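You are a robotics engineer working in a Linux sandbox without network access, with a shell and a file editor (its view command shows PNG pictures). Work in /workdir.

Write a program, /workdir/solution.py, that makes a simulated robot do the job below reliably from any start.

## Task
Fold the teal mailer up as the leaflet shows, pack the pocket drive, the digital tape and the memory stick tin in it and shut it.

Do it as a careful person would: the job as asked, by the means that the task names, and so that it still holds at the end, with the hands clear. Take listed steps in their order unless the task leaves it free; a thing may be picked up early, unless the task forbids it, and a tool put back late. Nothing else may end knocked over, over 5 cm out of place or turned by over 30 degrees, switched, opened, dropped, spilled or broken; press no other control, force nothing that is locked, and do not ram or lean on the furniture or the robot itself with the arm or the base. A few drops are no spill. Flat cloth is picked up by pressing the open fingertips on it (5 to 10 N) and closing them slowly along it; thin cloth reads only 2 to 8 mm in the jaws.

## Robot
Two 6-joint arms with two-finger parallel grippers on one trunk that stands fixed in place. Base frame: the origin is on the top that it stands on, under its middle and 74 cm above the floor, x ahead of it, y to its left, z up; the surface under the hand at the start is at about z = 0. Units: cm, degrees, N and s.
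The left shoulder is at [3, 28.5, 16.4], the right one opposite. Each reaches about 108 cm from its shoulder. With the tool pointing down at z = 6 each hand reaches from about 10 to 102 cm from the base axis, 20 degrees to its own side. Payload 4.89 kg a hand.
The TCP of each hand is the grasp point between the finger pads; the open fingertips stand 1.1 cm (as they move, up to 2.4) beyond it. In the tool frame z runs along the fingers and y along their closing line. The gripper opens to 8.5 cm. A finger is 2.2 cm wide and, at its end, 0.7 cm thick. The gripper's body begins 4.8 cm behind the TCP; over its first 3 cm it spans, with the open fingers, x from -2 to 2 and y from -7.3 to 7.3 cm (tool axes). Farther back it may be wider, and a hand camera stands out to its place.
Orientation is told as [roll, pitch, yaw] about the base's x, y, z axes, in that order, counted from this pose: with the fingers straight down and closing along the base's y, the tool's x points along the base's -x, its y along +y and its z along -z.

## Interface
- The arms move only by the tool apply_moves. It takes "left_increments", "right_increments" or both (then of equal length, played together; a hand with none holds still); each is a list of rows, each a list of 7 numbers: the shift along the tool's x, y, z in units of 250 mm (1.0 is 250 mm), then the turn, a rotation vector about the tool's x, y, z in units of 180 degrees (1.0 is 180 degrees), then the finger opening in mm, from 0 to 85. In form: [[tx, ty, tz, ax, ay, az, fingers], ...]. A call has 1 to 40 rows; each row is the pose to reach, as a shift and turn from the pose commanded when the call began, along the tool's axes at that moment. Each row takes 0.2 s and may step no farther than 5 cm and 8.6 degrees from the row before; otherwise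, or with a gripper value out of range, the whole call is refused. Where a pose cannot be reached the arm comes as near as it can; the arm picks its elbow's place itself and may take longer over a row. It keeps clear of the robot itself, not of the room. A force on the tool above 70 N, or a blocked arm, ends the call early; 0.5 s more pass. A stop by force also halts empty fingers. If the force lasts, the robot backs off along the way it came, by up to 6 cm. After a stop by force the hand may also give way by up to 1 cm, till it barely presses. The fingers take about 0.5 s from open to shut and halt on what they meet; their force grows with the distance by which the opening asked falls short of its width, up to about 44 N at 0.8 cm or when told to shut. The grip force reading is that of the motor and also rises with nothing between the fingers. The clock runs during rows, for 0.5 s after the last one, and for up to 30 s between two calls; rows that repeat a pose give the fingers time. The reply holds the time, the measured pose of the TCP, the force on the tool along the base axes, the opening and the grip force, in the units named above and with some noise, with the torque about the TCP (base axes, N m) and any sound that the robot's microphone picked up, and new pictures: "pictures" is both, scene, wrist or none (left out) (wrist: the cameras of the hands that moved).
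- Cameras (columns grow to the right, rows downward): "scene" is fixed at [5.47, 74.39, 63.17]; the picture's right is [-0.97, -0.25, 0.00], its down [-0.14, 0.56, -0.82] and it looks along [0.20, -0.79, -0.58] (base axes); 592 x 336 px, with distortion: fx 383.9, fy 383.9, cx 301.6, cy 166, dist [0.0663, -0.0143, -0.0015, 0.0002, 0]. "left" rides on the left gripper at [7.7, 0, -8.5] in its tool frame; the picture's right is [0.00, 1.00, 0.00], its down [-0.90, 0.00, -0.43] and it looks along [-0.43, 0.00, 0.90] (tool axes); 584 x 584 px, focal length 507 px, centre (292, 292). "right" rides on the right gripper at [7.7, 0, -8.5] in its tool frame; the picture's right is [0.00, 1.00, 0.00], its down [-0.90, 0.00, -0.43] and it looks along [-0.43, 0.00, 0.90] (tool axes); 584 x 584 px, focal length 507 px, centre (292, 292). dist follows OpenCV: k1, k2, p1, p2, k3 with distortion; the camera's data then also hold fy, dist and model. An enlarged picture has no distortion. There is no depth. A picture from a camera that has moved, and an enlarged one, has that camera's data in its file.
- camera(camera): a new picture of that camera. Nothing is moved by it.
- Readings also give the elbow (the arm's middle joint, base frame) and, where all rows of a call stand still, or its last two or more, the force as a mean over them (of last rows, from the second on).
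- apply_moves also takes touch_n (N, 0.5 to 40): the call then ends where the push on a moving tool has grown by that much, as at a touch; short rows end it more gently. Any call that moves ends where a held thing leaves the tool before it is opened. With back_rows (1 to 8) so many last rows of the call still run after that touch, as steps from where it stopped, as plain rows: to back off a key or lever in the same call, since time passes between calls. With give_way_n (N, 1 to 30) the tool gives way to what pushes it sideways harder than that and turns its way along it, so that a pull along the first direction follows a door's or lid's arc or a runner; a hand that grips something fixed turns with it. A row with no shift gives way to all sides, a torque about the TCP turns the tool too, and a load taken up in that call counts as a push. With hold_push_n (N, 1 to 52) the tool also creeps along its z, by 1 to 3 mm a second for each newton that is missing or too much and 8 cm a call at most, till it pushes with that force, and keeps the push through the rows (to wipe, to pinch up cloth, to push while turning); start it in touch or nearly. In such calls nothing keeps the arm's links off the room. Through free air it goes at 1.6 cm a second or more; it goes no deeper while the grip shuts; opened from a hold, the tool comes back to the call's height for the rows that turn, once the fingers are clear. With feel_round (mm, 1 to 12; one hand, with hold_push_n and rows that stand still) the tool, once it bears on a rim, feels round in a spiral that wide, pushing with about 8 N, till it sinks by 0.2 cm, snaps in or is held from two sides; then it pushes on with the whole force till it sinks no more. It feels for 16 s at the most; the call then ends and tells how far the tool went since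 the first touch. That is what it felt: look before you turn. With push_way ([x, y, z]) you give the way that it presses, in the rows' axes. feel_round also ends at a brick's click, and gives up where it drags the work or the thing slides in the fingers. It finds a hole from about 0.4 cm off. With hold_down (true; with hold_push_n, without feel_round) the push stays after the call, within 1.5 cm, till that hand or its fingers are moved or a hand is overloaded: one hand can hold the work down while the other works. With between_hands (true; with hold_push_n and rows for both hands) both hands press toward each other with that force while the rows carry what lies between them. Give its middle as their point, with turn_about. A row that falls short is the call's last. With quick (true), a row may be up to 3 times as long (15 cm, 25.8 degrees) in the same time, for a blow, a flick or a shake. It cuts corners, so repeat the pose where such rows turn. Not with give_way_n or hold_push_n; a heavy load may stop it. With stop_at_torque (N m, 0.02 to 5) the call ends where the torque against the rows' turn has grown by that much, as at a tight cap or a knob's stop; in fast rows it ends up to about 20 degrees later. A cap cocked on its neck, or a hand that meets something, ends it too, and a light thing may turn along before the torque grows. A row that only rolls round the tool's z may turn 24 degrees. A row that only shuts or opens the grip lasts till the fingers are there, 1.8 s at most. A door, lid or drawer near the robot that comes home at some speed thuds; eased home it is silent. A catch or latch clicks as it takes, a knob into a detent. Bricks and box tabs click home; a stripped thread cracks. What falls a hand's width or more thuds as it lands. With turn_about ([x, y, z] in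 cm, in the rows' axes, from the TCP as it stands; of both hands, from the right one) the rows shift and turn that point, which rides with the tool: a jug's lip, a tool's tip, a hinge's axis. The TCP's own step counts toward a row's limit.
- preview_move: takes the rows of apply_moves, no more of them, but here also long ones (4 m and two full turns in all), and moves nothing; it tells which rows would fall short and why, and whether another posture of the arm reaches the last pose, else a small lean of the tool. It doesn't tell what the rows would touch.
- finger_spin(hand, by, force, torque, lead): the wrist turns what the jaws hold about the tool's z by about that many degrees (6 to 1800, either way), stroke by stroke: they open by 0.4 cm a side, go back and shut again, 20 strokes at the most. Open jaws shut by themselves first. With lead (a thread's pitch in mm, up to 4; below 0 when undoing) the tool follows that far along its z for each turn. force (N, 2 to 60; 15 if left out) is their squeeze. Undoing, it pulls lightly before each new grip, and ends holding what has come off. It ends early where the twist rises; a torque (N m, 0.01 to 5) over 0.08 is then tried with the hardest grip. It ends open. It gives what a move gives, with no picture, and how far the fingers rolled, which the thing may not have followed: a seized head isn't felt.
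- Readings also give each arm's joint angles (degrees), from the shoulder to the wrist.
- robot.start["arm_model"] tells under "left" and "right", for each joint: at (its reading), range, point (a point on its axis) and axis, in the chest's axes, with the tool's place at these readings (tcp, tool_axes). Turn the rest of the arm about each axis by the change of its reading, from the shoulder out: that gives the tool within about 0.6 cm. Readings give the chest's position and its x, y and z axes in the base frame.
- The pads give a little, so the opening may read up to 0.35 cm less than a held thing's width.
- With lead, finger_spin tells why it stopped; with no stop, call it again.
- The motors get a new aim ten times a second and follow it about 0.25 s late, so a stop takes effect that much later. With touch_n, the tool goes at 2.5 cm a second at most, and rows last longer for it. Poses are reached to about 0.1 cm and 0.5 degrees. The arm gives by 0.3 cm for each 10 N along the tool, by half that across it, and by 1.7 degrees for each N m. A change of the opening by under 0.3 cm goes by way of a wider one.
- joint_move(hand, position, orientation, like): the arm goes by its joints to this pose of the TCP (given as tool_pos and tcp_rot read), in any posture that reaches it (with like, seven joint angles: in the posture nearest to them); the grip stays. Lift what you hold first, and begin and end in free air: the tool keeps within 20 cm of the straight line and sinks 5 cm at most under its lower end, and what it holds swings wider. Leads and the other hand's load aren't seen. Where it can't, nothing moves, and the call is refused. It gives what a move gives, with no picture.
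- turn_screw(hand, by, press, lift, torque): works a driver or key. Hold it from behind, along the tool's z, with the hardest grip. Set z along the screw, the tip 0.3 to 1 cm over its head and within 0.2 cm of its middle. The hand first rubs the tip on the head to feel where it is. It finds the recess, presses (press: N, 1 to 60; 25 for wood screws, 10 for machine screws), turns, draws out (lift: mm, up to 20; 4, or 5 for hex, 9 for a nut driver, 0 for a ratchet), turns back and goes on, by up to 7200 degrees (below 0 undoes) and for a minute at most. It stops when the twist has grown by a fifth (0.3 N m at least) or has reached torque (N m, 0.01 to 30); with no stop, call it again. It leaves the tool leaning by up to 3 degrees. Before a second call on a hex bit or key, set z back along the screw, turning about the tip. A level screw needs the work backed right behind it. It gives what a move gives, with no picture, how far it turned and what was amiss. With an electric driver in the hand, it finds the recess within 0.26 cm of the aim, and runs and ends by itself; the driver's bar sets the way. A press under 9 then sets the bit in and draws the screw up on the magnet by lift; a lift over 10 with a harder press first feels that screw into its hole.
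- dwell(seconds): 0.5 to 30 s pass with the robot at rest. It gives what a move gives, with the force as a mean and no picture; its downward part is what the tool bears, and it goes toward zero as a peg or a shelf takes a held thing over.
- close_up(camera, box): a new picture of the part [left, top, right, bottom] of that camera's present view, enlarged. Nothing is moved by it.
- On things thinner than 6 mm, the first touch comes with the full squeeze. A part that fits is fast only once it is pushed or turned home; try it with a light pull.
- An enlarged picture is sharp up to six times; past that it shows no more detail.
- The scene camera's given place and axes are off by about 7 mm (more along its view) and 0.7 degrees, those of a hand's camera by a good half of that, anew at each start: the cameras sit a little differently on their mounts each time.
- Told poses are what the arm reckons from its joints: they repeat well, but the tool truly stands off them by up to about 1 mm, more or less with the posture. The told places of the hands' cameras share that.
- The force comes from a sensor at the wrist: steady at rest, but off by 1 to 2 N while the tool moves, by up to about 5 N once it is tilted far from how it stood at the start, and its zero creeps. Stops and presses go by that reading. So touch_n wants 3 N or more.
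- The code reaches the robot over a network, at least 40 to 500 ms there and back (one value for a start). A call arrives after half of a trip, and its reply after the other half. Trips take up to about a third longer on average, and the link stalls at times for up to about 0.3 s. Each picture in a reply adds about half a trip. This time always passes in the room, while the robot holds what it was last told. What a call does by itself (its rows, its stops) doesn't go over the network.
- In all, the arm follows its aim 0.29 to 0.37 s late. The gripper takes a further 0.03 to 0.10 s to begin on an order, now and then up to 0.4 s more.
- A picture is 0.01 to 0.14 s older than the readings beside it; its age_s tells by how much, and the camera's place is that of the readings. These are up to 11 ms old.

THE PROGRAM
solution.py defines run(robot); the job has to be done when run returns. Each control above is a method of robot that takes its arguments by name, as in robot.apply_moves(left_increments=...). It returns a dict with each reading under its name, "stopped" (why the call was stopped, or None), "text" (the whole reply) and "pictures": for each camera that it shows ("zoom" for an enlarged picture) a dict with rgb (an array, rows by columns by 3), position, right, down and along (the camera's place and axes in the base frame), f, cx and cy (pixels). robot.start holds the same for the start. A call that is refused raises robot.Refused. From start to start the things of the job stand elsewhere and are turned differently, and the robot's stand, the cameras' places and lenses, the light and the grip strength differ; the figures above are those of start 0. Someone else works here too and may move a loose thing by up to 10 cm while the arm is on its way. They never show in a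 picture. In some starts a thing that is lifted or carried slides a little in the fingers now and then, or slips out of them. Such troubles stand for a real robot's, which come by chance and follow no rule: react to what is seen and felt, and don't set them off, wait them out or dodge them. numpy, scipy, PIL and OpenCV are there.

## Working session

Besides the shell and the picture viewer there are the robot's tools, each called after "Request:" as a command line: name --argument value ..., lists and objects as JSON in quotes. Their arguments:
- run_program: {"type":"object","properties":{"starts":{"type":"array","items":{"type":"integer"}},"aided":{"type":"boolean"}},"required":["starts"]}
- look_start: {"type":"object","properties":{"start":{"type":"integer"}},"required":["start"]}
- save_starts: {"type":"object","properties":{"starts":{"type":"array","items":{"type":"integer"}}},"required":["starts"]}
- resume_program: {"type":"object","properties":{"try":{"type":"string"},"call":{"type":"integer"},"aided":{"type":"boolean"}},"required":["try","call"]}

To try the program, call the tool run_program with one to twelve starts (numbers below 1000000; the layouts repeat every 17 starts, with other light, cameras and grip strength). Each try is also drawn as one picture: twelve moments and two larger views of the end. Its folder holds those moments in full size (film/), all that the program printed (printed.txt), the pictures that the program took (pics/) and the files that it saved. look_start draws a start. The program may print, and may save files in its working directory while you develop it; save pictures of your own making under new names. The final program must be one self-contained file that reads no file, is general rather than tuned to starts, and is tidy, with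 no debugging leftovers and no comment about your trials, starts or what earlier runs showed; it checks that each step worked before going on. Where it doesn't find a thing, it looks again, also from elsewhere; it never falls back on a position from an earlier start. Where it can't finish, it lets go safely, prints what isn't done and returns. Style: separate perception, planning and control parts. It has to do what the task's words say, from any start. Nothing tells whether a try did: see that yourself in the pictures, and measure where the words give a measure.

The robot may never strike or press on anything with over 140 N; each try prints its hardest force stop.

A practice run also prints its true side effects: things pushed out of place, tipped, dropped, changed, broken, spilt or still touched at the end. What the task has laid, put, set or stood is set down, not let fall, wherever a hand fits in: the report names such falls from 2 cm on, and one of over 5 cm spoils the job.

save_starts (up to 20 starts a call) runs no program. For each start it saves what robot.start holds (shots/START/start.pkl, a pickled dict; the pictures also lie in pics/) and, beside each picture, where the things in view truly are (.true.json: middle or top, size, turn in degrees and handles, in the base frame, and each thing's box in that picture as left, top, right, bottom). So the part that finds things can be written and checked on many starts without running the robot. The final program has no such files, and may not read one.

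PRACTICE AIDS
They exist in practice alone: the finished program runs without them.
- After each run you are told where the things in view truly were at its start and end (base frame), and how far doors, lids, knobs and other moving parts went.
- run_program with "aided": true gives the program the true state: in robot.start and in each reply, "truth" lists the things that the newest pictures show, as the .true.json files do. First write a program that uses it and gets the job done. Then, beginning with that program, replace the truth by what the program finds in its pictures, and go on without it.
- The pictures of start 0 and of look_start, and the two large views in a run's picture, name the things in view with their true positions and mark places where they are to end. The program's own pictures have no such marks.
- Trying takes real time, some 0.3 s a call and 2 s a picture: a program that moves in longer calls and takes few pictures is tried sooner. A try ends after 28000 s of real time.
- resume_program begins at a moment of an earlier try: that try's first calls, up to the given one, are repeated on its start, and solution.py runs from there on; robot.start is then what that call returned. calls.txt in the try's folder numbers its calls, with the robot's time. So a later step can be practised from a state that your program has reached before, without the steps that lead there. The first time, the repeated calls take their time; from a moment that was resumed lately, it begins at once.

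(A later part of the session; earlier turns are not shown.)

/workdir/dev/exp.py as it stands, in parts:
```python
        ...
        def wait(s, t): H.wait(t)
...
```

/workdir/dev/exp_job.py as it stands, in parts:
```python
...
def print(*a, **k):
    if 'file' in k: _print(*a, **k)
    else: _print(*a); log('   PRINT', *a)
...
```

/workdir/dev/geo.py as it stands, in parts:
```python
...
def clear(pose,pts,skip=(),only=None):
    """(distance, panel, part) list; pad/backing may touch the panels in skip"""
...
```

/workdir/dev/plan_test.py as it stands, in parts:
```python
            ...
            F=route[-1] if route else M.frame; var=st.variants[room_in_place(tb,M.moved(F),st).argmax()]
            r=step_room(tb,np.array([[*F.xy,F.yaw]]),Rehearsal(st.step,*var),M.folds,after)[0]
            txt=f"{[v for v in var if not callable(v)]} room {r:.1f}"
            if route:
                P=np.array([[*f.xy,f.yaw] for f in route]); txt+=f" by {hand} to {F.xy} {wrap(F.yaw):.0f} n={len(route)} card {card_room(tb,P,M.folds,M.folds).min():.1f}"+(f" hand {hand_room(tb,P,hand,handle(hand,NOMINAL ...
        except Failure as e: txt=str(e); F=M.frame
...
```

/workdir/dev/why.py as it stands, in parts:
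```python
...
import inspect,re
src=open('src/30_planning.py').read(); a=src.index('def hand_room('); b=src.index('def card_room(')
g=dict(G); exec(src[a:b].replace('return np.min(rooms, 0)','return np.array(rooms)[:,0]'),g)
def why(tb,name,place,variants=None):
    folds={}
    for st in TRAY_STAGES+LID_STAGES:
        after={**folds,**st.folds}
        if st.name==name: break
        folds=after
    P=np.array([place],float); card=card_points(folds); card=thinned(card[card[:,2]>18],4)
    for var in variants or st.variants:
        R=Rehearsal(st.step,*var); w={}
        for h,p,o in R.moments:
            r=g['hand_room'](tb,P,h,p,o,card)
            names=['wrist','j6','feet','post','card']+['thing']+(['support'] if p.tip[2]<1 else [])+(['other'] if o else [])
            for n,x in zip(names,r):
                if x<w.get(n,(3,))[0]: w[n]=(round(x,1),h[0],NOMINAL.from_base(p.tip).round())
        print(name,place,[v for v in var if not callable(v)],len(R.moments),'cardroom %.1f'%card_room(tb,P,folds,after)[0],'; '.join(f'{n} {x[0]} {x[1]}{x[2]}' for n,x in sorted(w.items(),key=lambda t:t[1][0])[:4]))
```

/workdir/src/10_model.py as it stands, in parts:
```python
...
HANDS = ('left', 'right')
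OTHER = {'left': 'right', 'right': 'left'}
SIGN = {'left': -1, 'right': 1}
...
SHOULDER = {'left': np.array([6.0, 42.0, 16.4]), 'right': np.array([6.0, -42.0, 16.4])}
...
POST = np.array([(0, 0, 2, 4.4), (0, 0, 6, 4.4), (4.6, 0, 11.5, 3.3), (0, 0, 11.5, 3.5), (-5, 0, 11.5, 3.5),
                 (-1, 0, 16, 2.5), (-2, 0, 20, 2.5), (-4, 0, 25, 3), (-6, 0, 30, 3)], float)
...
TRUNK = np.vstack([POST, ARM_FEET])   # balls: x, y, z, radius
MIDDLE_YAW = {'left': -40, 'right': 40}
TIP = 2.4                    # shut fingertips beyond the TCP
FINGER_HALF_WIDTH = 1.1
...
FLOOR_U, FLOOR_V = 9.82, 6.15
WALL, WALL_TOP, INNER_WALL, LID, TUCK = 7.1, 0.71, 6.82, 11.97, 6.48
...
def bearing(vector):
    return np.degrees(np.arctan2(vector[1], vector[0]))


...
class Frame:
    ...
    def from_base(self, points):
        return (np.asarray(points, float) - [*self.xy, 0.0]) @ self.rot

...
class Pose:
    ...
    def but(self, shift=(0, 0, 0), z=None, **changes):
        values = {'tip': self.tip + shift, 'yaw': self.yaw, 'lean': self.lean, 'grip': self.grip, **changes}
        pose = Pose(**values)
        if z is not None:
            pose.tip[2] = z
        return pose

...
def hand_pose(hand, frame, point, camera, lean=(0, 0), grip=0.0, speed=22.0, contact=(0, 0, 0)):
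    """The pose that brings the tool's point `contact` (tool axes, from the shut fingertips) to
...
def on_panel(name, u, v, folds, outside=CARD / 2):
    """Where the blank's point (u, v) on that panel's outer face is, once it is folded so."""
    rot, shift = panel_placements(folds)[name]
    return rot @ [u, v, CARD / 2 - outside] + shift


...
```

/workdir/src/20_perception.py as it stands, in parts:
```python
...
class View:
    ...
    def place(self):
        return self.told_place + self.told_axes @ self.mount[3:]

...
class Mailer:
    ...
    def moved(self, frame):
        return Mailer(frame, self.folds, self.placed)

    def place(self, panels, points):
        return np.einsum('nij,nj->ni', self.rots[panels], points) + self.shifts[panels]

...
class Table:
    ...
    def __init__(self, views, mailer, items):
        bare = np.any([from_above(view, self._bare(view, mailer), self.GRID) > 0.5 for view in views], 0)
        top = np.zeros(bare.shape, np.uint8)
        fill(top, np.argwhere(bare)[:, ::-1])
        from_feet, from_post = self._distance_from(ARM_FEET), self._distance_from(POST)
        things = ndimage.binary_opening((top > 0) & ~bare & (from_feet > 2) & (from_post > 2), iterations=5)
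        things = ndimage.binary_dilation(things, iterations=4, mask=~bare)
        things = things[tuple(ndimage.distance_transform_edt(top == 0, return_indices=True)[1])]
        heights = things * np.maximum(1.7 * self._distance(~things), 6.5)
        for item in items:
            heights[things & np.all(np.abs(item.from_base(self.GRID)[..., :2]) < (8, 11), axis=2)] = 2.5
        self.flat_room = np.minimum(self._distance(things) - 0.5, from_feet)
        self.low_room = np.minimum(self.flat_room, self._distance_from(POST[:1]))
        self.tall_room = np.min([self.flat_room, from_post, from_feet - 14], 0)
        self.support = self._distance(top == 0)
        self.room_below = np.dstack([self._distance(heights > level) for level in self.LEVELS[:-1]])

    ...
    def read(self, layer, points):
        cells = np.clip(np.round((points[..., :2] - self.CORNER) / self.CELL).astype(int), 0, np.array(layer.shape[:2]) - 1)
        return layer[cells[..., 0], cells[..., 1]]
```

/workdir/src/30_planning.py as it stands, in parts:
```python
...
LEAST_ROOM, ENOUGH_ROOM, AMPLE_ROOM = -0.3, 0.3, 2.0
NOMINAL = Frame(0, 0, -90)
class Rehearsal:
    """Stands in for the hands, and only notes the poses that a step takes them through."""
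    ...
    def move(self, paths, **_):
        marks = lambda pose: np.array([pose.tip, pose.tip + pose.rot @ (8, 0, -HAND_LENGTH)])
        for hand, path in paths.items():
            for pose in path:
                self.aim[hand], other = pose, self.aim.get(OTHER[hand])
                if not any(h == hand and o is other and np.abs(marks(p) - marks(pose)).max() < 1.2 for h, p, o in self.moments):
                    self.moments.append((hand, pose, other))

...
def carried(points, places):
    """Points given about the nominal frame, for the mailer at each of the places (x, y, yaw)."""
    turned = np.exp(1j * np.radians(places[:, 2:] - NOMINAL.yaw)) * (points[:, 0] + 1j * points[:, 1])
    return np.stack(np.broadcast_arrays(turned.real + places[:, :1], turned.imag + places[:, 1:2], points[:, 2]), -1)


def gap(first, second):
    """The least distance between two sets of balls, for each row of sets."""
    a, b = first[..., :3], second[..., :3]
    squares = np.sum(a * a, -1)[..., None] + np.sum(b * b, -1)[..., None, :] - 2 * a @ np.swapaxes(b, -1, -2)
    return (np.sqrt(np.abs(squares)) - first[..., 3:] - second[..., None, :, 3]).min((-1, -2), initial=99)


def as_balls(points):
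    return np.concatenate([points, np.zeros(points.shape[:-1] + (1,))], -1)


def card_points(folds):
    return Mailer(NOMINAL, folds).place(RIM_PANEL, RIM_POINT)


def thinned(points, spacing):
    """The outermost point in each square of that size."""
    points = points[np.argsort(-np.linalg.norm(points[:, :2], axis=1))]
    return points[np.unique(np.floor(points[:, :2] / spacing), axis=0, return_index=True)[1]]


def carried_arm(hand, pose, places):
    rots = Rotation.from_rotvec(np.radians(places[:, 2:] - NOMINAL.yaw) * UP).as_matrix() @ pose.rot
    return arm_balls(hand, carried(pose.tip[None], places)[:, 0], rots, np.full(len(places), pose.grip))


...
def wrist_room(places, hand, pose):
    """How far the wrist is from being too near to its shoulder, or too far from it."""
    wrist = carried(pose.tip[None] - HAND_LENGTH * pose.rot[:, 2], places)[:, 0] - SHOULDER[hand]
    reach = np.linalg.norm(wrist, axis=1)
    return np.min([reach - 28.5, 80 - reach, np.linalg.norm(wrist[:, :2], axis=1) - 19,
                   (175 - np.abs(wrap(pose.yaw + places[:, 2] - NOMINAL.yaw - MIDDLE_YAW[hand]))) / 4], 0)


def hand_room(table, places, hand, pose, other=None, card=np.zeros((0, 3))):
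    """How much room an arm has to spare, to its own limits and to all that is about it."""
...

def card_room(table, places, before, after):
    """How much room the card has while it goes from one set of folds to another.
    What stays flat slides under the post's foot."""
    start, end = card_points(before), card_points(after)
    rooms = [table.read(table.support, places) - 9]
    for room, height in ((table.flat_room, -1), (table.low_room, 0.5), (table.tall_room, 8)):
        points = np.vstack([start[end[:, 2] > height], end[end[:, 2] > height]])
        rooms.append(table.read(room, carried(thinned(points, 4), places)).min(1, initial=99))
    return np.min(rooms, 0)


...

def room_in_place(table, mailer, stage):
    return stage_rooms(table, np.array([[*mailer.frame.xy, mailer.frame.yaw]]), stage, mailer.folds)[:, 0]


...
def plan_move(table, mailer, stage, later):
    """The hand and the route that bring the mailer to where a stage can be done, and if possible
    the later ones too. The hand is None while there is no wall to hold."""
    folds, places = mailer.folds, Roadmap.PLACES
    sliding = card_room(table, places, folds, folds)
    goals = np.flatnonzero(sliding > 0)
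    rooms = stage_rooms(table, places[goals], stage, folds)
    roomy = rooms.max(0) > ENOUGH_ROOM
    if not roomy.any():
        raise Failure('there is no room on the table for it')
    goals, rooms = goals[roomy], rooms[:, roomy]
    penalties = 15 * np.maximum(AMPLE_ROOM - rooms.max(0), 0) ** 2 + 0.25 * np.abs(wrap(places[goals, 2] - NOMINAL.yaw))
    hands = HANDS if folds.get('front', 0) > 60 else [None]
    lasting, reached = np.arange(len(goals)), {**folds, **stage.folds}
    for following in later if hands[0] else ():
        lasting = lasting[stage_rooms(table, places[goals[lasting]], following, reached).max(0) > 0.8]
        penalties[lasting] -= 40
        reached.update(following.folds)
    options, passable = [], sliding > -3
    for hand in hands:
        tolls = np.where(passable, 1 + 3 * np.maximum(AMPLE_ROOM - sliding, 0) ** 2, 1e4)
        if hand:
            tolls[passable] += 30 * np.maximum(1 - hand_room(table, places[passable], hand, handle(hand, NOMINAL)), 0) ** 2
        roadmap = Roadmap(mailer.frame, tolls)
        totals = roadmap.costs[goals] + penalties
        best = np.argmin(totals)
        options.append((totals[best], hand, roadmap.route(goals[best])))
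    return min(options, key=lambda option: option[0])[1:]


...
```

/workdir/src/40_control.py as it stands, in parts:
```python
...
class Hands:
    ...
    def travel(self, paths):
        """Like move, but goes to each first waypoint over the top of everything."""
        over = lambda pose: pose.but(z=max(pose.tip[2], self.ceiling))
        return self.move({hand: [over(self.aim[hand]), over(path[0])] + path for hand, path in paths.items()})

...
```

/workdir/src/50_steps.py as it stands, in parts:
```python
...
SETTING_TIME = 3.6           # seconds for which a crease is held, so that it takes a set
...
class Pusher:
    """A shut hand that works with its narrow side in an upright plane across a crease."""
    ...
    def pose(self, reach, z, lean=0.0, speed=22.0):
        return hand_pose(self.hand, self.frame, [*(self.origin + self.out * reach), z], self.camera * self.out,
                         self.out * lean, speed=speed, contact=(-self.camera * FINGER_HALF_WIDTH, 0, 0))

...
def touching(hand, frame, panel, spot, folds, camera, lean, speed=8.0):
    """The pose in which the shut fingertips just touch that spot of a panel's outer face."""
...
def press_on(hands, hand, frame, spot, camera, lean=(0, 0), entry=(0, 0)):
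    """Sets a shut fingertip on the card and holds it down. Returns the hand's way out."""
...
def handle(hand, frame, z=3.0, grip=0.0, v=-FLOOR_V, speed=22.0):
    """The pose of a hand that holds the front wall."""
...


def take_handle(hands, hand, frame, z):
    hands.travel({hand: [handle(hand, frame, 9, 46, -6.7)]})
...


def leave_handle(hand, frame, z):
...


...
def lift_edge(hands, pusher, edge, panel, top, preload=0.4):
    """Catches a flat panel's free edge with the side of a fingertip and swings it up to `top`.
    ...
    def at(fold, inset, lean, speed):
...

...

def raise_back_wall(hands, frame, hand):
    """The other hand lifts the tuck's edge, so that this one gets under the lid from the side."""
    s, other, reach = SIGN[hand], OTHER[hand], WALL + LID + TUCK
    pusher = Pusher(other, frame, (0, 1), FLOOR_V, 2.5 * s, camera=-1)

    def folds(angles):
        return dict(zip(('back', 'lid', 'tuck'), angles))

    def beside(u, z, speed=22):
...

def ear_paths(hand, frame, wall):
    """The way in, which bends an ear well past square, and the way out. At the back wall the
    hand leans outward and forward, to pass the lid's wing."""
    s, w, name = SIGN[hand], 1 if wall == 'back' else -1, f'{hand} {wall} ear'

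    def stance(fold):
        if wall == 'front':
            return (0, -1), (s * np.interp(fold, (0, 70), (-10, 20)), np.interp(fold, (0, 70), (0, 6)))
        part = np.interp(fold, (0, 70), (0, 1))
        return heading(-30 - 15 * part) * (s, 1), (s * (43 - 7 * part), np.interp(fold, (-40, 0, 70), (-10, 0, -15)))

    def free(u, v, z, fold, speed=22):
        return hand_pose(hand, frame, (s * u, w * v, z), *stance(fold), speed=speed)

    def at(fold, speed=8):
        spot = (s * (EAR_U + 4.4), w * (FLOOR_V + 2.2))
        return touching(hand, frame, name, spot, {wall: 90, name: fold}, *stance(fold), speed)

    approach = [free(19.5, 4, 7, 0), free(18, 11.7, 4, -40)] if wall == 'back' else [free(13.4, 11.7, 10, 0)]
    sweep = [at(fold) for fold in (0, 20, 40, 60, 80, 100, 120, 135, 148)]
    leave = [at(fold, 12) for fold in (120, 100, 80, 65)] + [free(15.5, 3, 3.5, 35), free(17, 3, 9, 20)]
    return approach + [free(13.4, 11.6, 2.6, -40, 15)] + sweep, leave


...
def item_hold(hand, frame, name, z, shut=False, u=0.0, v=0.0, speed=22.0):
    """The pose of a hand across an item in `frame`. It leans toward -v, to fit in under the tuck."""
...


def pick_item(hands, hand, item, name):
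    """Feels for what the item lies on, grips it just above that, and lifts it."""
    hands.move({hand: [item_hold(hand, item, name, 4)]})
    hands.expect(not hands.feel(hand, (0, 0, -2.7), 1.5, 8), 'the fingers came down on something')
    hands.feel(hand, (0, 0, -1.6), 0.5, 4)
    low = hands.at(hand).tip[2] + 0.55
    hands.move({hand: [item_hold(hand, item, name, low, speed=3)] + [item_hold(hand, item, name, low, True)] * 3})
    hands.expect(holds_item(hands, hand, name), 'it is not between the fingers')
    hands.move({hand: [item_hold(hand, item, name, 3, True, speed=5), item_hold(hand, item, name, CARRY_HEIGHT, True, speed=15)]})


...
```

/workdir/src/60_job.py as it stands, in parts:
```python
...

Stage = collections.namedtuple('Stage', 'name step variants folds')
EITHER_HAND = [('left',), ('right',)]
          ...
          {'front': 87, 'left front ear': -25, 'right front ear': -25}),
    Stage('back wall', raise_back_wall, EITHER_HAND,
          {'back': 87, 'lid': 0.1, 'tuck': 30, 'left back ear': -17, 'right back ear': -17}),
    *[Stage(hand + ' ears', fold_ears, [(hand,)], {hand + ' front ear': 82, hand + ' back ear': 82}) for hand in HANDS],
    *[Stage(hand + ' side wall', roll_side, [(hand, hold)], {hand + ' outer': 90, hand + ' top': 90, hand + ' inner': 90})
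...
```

```bash
cd /workdir
python - <<'E'
s=open('src/50_steps.py').read()
old=s[s.index("def raise_back_wall("):s.index("def ear_paths")]
new='''def press_on_strip(hands, hand, frame):
    s = SIGN[hand]
    return press_on(hands, hand, frame, (18.5 * s, 2), (s, 0), (15 * s, 0))


def lift_lid(hands, frame, hand):
    """The other hand lifts the tuck's edge, so that this one gets under it from the side and
    swings it up, with the lid and the back wall."""
    s, other, reach = SIGN[hand], OTHER[hand], WALL + LID + TUCK
    pusher = Pusher(other, frame, (0, 1), FLOOR_V, 2.5 * s, camera=-1)

    def beside(u, z, speed=22):
        return hand_pose(hand, frame, (s * u, 29, z), (s, 0), (35 * s, 0), speed=speed, contact=(FINGER_HALF_WIDTH, 0, 0))

    def under(back, lid=11, speed=8):
        point = on_panel('tuck', 8.25 * s, 29.2, {'back': back, 'lid': lid, 'tuck': 35})
        depth = np.interp(back, (6, 15, 40), (3, 3.5, 3.3))
        return hand_pose(hand, frame, point, (s, 0), (35 * s, 0), speed=speed, contact=(-FINGER_HALF_WIDTH, 0, -depth))

    def behind(back, lid=11, speed=8):
        return touching(hand, frame, 'tuck', (6.3 * s, 26.7), {'back': back, 'lid': lid, 'tuck': 34}, (s, 0), (35 * s, 0), speed)

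    take_handle(hands, hand, frame, 1.2)
    hands.move({hand: [handle(hand, frame, 0.95)]})
    hands.travel({other: [pusher.pose(reach + 0.8, 6)]})
    lift_edge(hands, pusher, reach, TUCK, 61, 0.65)
    hands.move({other: [pusher.pose(reach + 0.3, 7), pusher.pose(reach - 2, 12)]})
    way_out = press_on_strip(hands, other, frame)
    hands.move({hand: leave_handle(hand, frame, 1.2) + [beside(12, 10), beside(12, 2), beside(12, 0.2, 8)]})
    hands.move({hand: [beside(11.5, 0.15, 3), beside(8.8, 0.15, 3)]})
    hands.move({hand: [under(6, 6, 6)] + [under(back) for back in (15, 28, 40)] + [behind(back) for back in (58, 72, 86, 100, 112)]})
    hands.wait(SETTING_TIME / 2)
    hands.move({hand: [behind(*angles, 14) for angles in ((100, 7), (85, 4), (70, 2), (55, 0), (42, 0))]
                + [behind(42, 0).but(frame.rot @ (6 * s, 0, 8))]})
    hands.move({other: way_out})


def raise_back_wall(hands, frame, hand):
    """The fingertip slides down behind the lid to the back wall, and bends that over."""

    def behind(panel, v, back, lid=0, speed=8, lean=15):
        point = on_panel(panel, 3 * SIGN[hand], v, {'back': back, 'lid': lid})
        return hand_pose(hand, frame, point, (0, 1), (0, lean), speed=speed, contact=(-FINGER_HALF_WIDTH, 0, 0))

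    way_out = press_on_strip(hands, OTHER[hand], frame)
    hands.travel({hand: [behind('lid', 28, 38, speed=22)]})
    hands.move({hand: [behind('lid', 23.5, 45), behind('lid', 23.5, 62), behind('lid', 23.5, 78, 4), behind('lid', 21, 88, 6),
                       behind('lid', 15, 98, 5), behind('back', 11.6, 110)]})
    hands.move({hand: [behind('back', 11.6, 122), behind('back', 11.7, 135, lean=10), behind('back', 11.8, 160, 0, 0.7, 5)]})
    hands.wait(SETTING_TIME)
    hands.move({hand: [behind('back', 11.6, back, speed=10) for back in (135, 115, 95, 75)] + [behind('lid', 20, 75, speed=20)]})
    hands.move({OTHER[hand]: way_out})


'''
s=s.replace(old,new)
s=s.replace("""    low = hands.at(hand).tip[2] + 0.55
    hands.move({hand: [item_hold(hand, item, name, low, speed=3)] + [item_hold(hand, item, name, low, True)] * 3})
""","""    low = hands.aim[hand].but((0, 0, 0.55), speed=3)
    hands.move({hand: [low] + [low.but(grip=0)] * 3})
""")
open('src/50_steps.py','w').write(s)

s=open('src/30_planning.py').read()
old=s[s.index("def thinned("):s.index("def carried_arm")]
new='''def thinned(points):
    """The outermost point in each cube of 4 cm."""
    points = points[np.argsort(-np.linalg.norm(points[:, :2], axis=1))]
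    return points[np.unique(np.floor(points / 4), axis=0, return_index=True)[1]]


'''
s=s.replace(old,new)
old=s[s.index("def card_room("):s.index("def room_in_place")]
new='''def card_room(table, places, shapes):
    """How much room the card has while it goes through these sets of folds. What stays flat
    slides under the post's foot, and what stays low passes under the shoulders."""
    points = np.array([card_points(folds) for folds in shapes])
    rooms = [table.read(table.support, places) - 9,
             gap(as_balls(carried(thinned(points[points[..., 2] > 8]), places)), np.vstack([POST, SHOULDER_SWEEPS]))]
    for room, height in ((table.flat_room, -1), (table.low_room, 0.5)):
        footprint = points[:, points[..., 2].max(0) > height].reshape(-1, 3) * (1, 1, 0)
        rooms.append(table.read(room, carried(thinned(footprint), places)).min(1, initial=99))
    return np.min(rooms, 0)


def step_room(table, places, rehearsal, shapes):
    """The least room that the card and the arms have through a whole step, for each place."""
    card = card_points(shapes[0])
    card = thinned(card[card[:, 2] > 18])
    tests = [lambda some, moment=moment: wrist_room(some, *moment[:2]) for moment in rehearsal.moments]
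    tests.append(lambda some: card_room(table, some, shapes))
    tests += [lambda some, moment=moment: hand_room(table, some, *moment, card)
              for first in range(7) for moment in rehearsal.moments[::-1][first::7]]
    room = np.full(len(places), 99.0)
    for test in tests:
        alive = np.flatnonzero(room > LEAST_ROOM)
        if len(alive):
            room[alive] = np.minimum(room[alive], test(places[alive]))
    return room


def stage_rooms(table, places, stage, before):
    """The room for each variant of a stage (rows) at each place (columns)."""
    shapes = [before] + [{**before, **stage.folds, **folds} for folds in ({}, *stage.on_the_way)]
    return np.array([step_room(table, places, Rehearsal(stage.step, *variant), shapes) for variant in stage.variants])


'''
s=s.replace(old,new).replace("card_room(table, places, folds, folds)","card_room(table, places, [folds])")
open('src/30_planning.py','w').write(s)
s=open('src/10_model.py').read()
s=s.replace("MIDDLE_YAW =","SHOULDER_SWEEPS = np.array([(*SHOULDER[hand], 21.6) for hand in HANDS])\nMIDDLE_YAW =")
open('src/10_model.py','w').write(s)
s=open('src/20_perception.py').read()
s=s.replace("        self.tall_room = np.min([self.flat_room, from_post, from_feet - 14], 0)\n","")
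open('src/20_perception.py','w').write(s)
s=open('src/60_job.py').read()
s=s.replace("'name step variants folds')","'name step variants folds on_the_way', defaults=[()])")
old=s[s.index("    Stage('back wall'"):s.index("    *[Stage(hand + ' ears'")]
s=s.replace(old,"""    Stage('lid up', lift_lid, EITHER_HAND, {'back': 57, 'lid': 0, 'tuck': 30}, [{'back': 113, 'lid': 12}]),
    Stage('back wall', raise_back_wall, EITHER_HAND, {'back': 86, 'left back ear': -17, 'right back ear': -17},
          [{'back': 132}, {'back': 150}]),
""")
open('src/60_job.py','w').write(s)
s=open('dev/plan_test.py').read()
s=s.replace("r=step_room(tb,np.array([[*F.xy,F.yaw]]),Rehearsal(st.step,*var),M.folds,after)[0]","r=room_in_place(tb,M.moved(F),st).max()").replace("card_room(tb,P,M.folds,M.folds)","card_room(tb,P,[M.folds])")
open('dev/plan_test.py','w').write(s)
s=open('dev/why.py').read()
s=s.replace(",4)",")").replace("card_room(tb,P,folds,after)","card_room(tb,P,[folds,after]+[{**after,**f} for f in st.on_the_way])").replace("(['other'] if o else [])","['other']").replace("p.tip[2]<1 ","p.tip[2]<.7 ")
open('dev/why.py','w').write(s)
E
python - <<'E'
import sys; sys.path.insert(0,'/workdir/dev')
from geo import *
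R=Rehearsal(lift_lid,'right')
for h,p,o in R.moments:
    if h=='right' and p.tip[2]>1.3:
        t=NOMINAL.from_base(p.tip); print(t, 'r %.2f polar %.0f'%(np.hypot(t[1]-6.15,t[2]-.15),bearing((t[1]-6.15,t[2]))))
R=Rehearsal(raise_back_wall,'right')
for h,p,o in R.moments:
    if h=='right':
        Bs=[b for b in range(50,160,2) if clear(p,card({'back':b,'lid':3,'tuck':30,'front':88},NOMINAL),only=('back','lid','tuck'))[0][0]<0]
        print(NOMINAL.from_base(p.tip), Bs[-1:] , Bs and clear(p,card({'back':Bs[-1],'lid':3,'tuck':30},NOMINAL),only=('back','lid','tuck'))[0])
E
python dev/plan_test.py 10 14 5 > tmp/p1.txt &  python dev/plan_test.py 0 2 13 > tmp/p2.txt; wait; cat tmp/p1.txt tmp/p2.txt | grep -v "room [0-9.]* [0-9]*s$"
```

```text
[ 4.  -6.7  9. ] r 15.60 polar 145
[ 4.  -6.7  5. ] r 13.73 polar 159
[ 4.   -6.15 11.  ] r 16.40 polar 138
[11.1  29.   10.63] r 25.14 polar 25
[11.1  29.    2.63] r 22.98 polar 7
[ 7.43 27.74  3.1 ] r 21.79 polar 8
[ 7.14 25.83  7.15] r 20.88 polar 20
[ 7.2  22.96 11.39] r 20.22 polar 34
[ 7.26 19.55 14.64] r 19.74 polar 48
[ 6.3  14.77 19.  ] r 20.72 polar 66
[ 6.3  10.04 20.56] r 20.78 polar 79
[ 6.3   5.01 20.92] r 20.80 polar 93
[ 6.3   0.01 20.02] r 20.79 polar 107
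[ 6.3  -4.01 18.26] r 20.76 polar 119
[ 6.3   7.04 21.  ] r 20.87 polar 88
[ 6.3  12.78 19.89] r 20.82 polar 72
[ 6.3  17.92 17.24] r 20.75 polar 56
[ 6.3  21.59 14.12] r 20.82 polar 42
[12.3  21.59 22.12] r 26.85 polar 55
[ 3.   24.52 13.2 ] [] []
[ 3.   19.59 12.03] [] []
[ 3.   15.49 15.11] [60] (np.float64(-0.43), 'lid', 'pad')
[ 3.   10.26 16.94] [78] (np.float64(-0.14), 'lid', 'pad')
[ 3.    7.07 14.7 ] [88] (np.float64(-0.24), 'lid', 'pad')
[3.   5.98 8.64] [96] (np.float64(-0.29), 'lid', 'pad')
[3.   5.49 5.04] [108] (np.float64(-0.02), 'back', 'pad')
[3.   3.41 3.99] [132] (np.float64(-0.07), 'back', 'pad')
[3.   1.99 2.13] [158] (np.float64(-0.06), 'back', 'pad')
[3.   3.46 3.83] [132] (np.float64(-0.08), 'back', 'pad')
[3.   6.89 5.31] [92] (np.float64(-0.49), 'lid', 'backbox')
[3.   8.77 5.09] [86] (np.float64(-0.37), 'lid', 'backbox')
[ 3.   10.94 13.2 ] [74] (np.float64(-0.57), 'lid', 'links')
032_start10 [ 19.56 -13.21] -55
   front wall ['right', -6, -1] room 1.4 by None to [ 17.5 -16.5] -78 n=7 card 1.5 12s
   lid up ['left'] room 0.6 by left to [ 22. -12.] -54 n=8 card 0.6 hand 1.6 2s
   back wall ['right'] room 1.9 by left to [25. -9.] -114 n=13 card 2.5 hand 2.7 4s
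   right ears ['right'] room 0.8 by left to [37.  0.] -96 n=11 card 1.5 hand 7.2 3s
   right side wall ['right'] room 1.9 by left to [ 35.5 -10.5] -90 n=10 card 2.0 hand 11.7 4s
   lid ['right'] room 2.1 by left to [ 26.5 -10.5] -90 n=9 card 7.5 hand 7.7 8s
032_start14 [16.82 -7.86] -102
   front wall ['left', -6, 1] room 2.0 by None to [22.  -7.5] -132 n=10 card 0.9 12s
   lid up ['left'] room 0.8 by right to [ 22. -12.] -54 n=18 card 1.0 hand 1.3 2s
   back wall ['right'] room 2.0 by left to [ 28.  -10.5] -114 n=13 card 3.0 hand 2.7 4s
   right ears ['right'] room 0.5 by left to [ 40.  -19.5] -84 n=11 card 2.5 hand 10.3 4s
   lid ['right'] room 2.0 by left to [ 28.  -16.5] -84 n=11 card 3.0 hand 8.5 7s
/032_start5 [17.75 -5.69] -59
   front wall ['right', 6, -1] room 1.1 by None to [19.  -7.5] -90 n=8 card 2.0 17s
   lid up ['left'] room 0.6 by right to [ 22. -12.] -54 n=9 card 1.0 hand 1.3 2s
   back wall ['right'] room 1.8 by left to [25.  -7.5] -102 n=11 card 3.0 hand 2.7 3s
   right ears ['right'] room 1.6 by left to [28. -6.] -66 n=9 card 2.0 hand 5.1 3s
   left side wall ['left'] room 2.2 by left to [ 37. -12.] -90 n=9 card 2.0 hand 7.9 4s
   lid ['right'] room 2.7 by left to [ 26.5 -12. ] -90 n=10 card 7.6 hand 8.5 7s
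/032_start0 [22.08 10.39] 161
   lid up ['left'] room 0.9 by right to [20.5 10.5] -108 n=19 card 1.7 hand -0.1 3s
   back wall ['left'] room 1.6 by left to [37.  13.5] -144 n=14 card 1.6 hand 2.1 7s
   right side wall ['right'] room 0.5 by left to [25.  -4.5] -156 n=15 card 1.6 hand 9.4 6s
   right wing ['right'] room 1.9 by left to [29.5 -4.5] -90 n=14 card 3.4 hand 7.1 10s
032_start13 [17.7   6.22] 133
   lid up ['left'] room 1.2 by right to [20.5 10.5] -114 n=22 card 1.7 hand 1.1 2s
   back wall ['right'] room 1.5 by left to [23.5  3. ] -126 n=8 card 2.1 hand 2.0 4s
   right ears ['right'] room 1.6 by left to [31. 12.] -90 n=9 card 1.6 hand 6.2 5s
   left side wall ['left'] room 2.6 by left to [23.5 -4.5] -108 n=14 card 1.6 hand 5.1 5s
   right wing ['right'] room 1.9 by left to [28.  0.] -90 n=6 card 2.7 hand 5.1 7s
/032_start2 [28.61  5.12] 122
   lid up ['left'] room 0.9 by right to [25.  9.] -108 n=27 card 0.6 hand 2.0 3s
   left ears ['left'] room 2.0 by left to [37.  9.] -96 n=11 card 3.4 hand 5.1 8s
   left side wall ['left'] room 2.6 by left to [32.5 -1.5] -96 n=10 card 3.4 hand 11.8 8s
```

```bash
cd /workdir && wc -l src/*.py && ls dev && ls | head -50
```

```text
  236 src/10_model.py
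  296 src/20_perception.py
  216 src/30_planning.py
  125 src/40_control.py
  387 src/50_steps.py
  172 src/60_job.py
 1432 total
brief.sh
build.sh
data.py
exp.py
exp_close.py
exp_close2.py
exp_full.py
exp_job.py
exp_lid.py
exp_pack.py
exp_roll.py
exp_side.py
geo.py
hooks.py
last.sh
lg.sh
lib0.py
lib1.py
mont.py
mosaic.py
ortho.py
paths.py
plan_test.py
plan_view.py
show.sh
src_v1
sv.py
views.py
why.py
__pycache__
dev
pics
runs
shots
solution.py
src
start0
tmp
```

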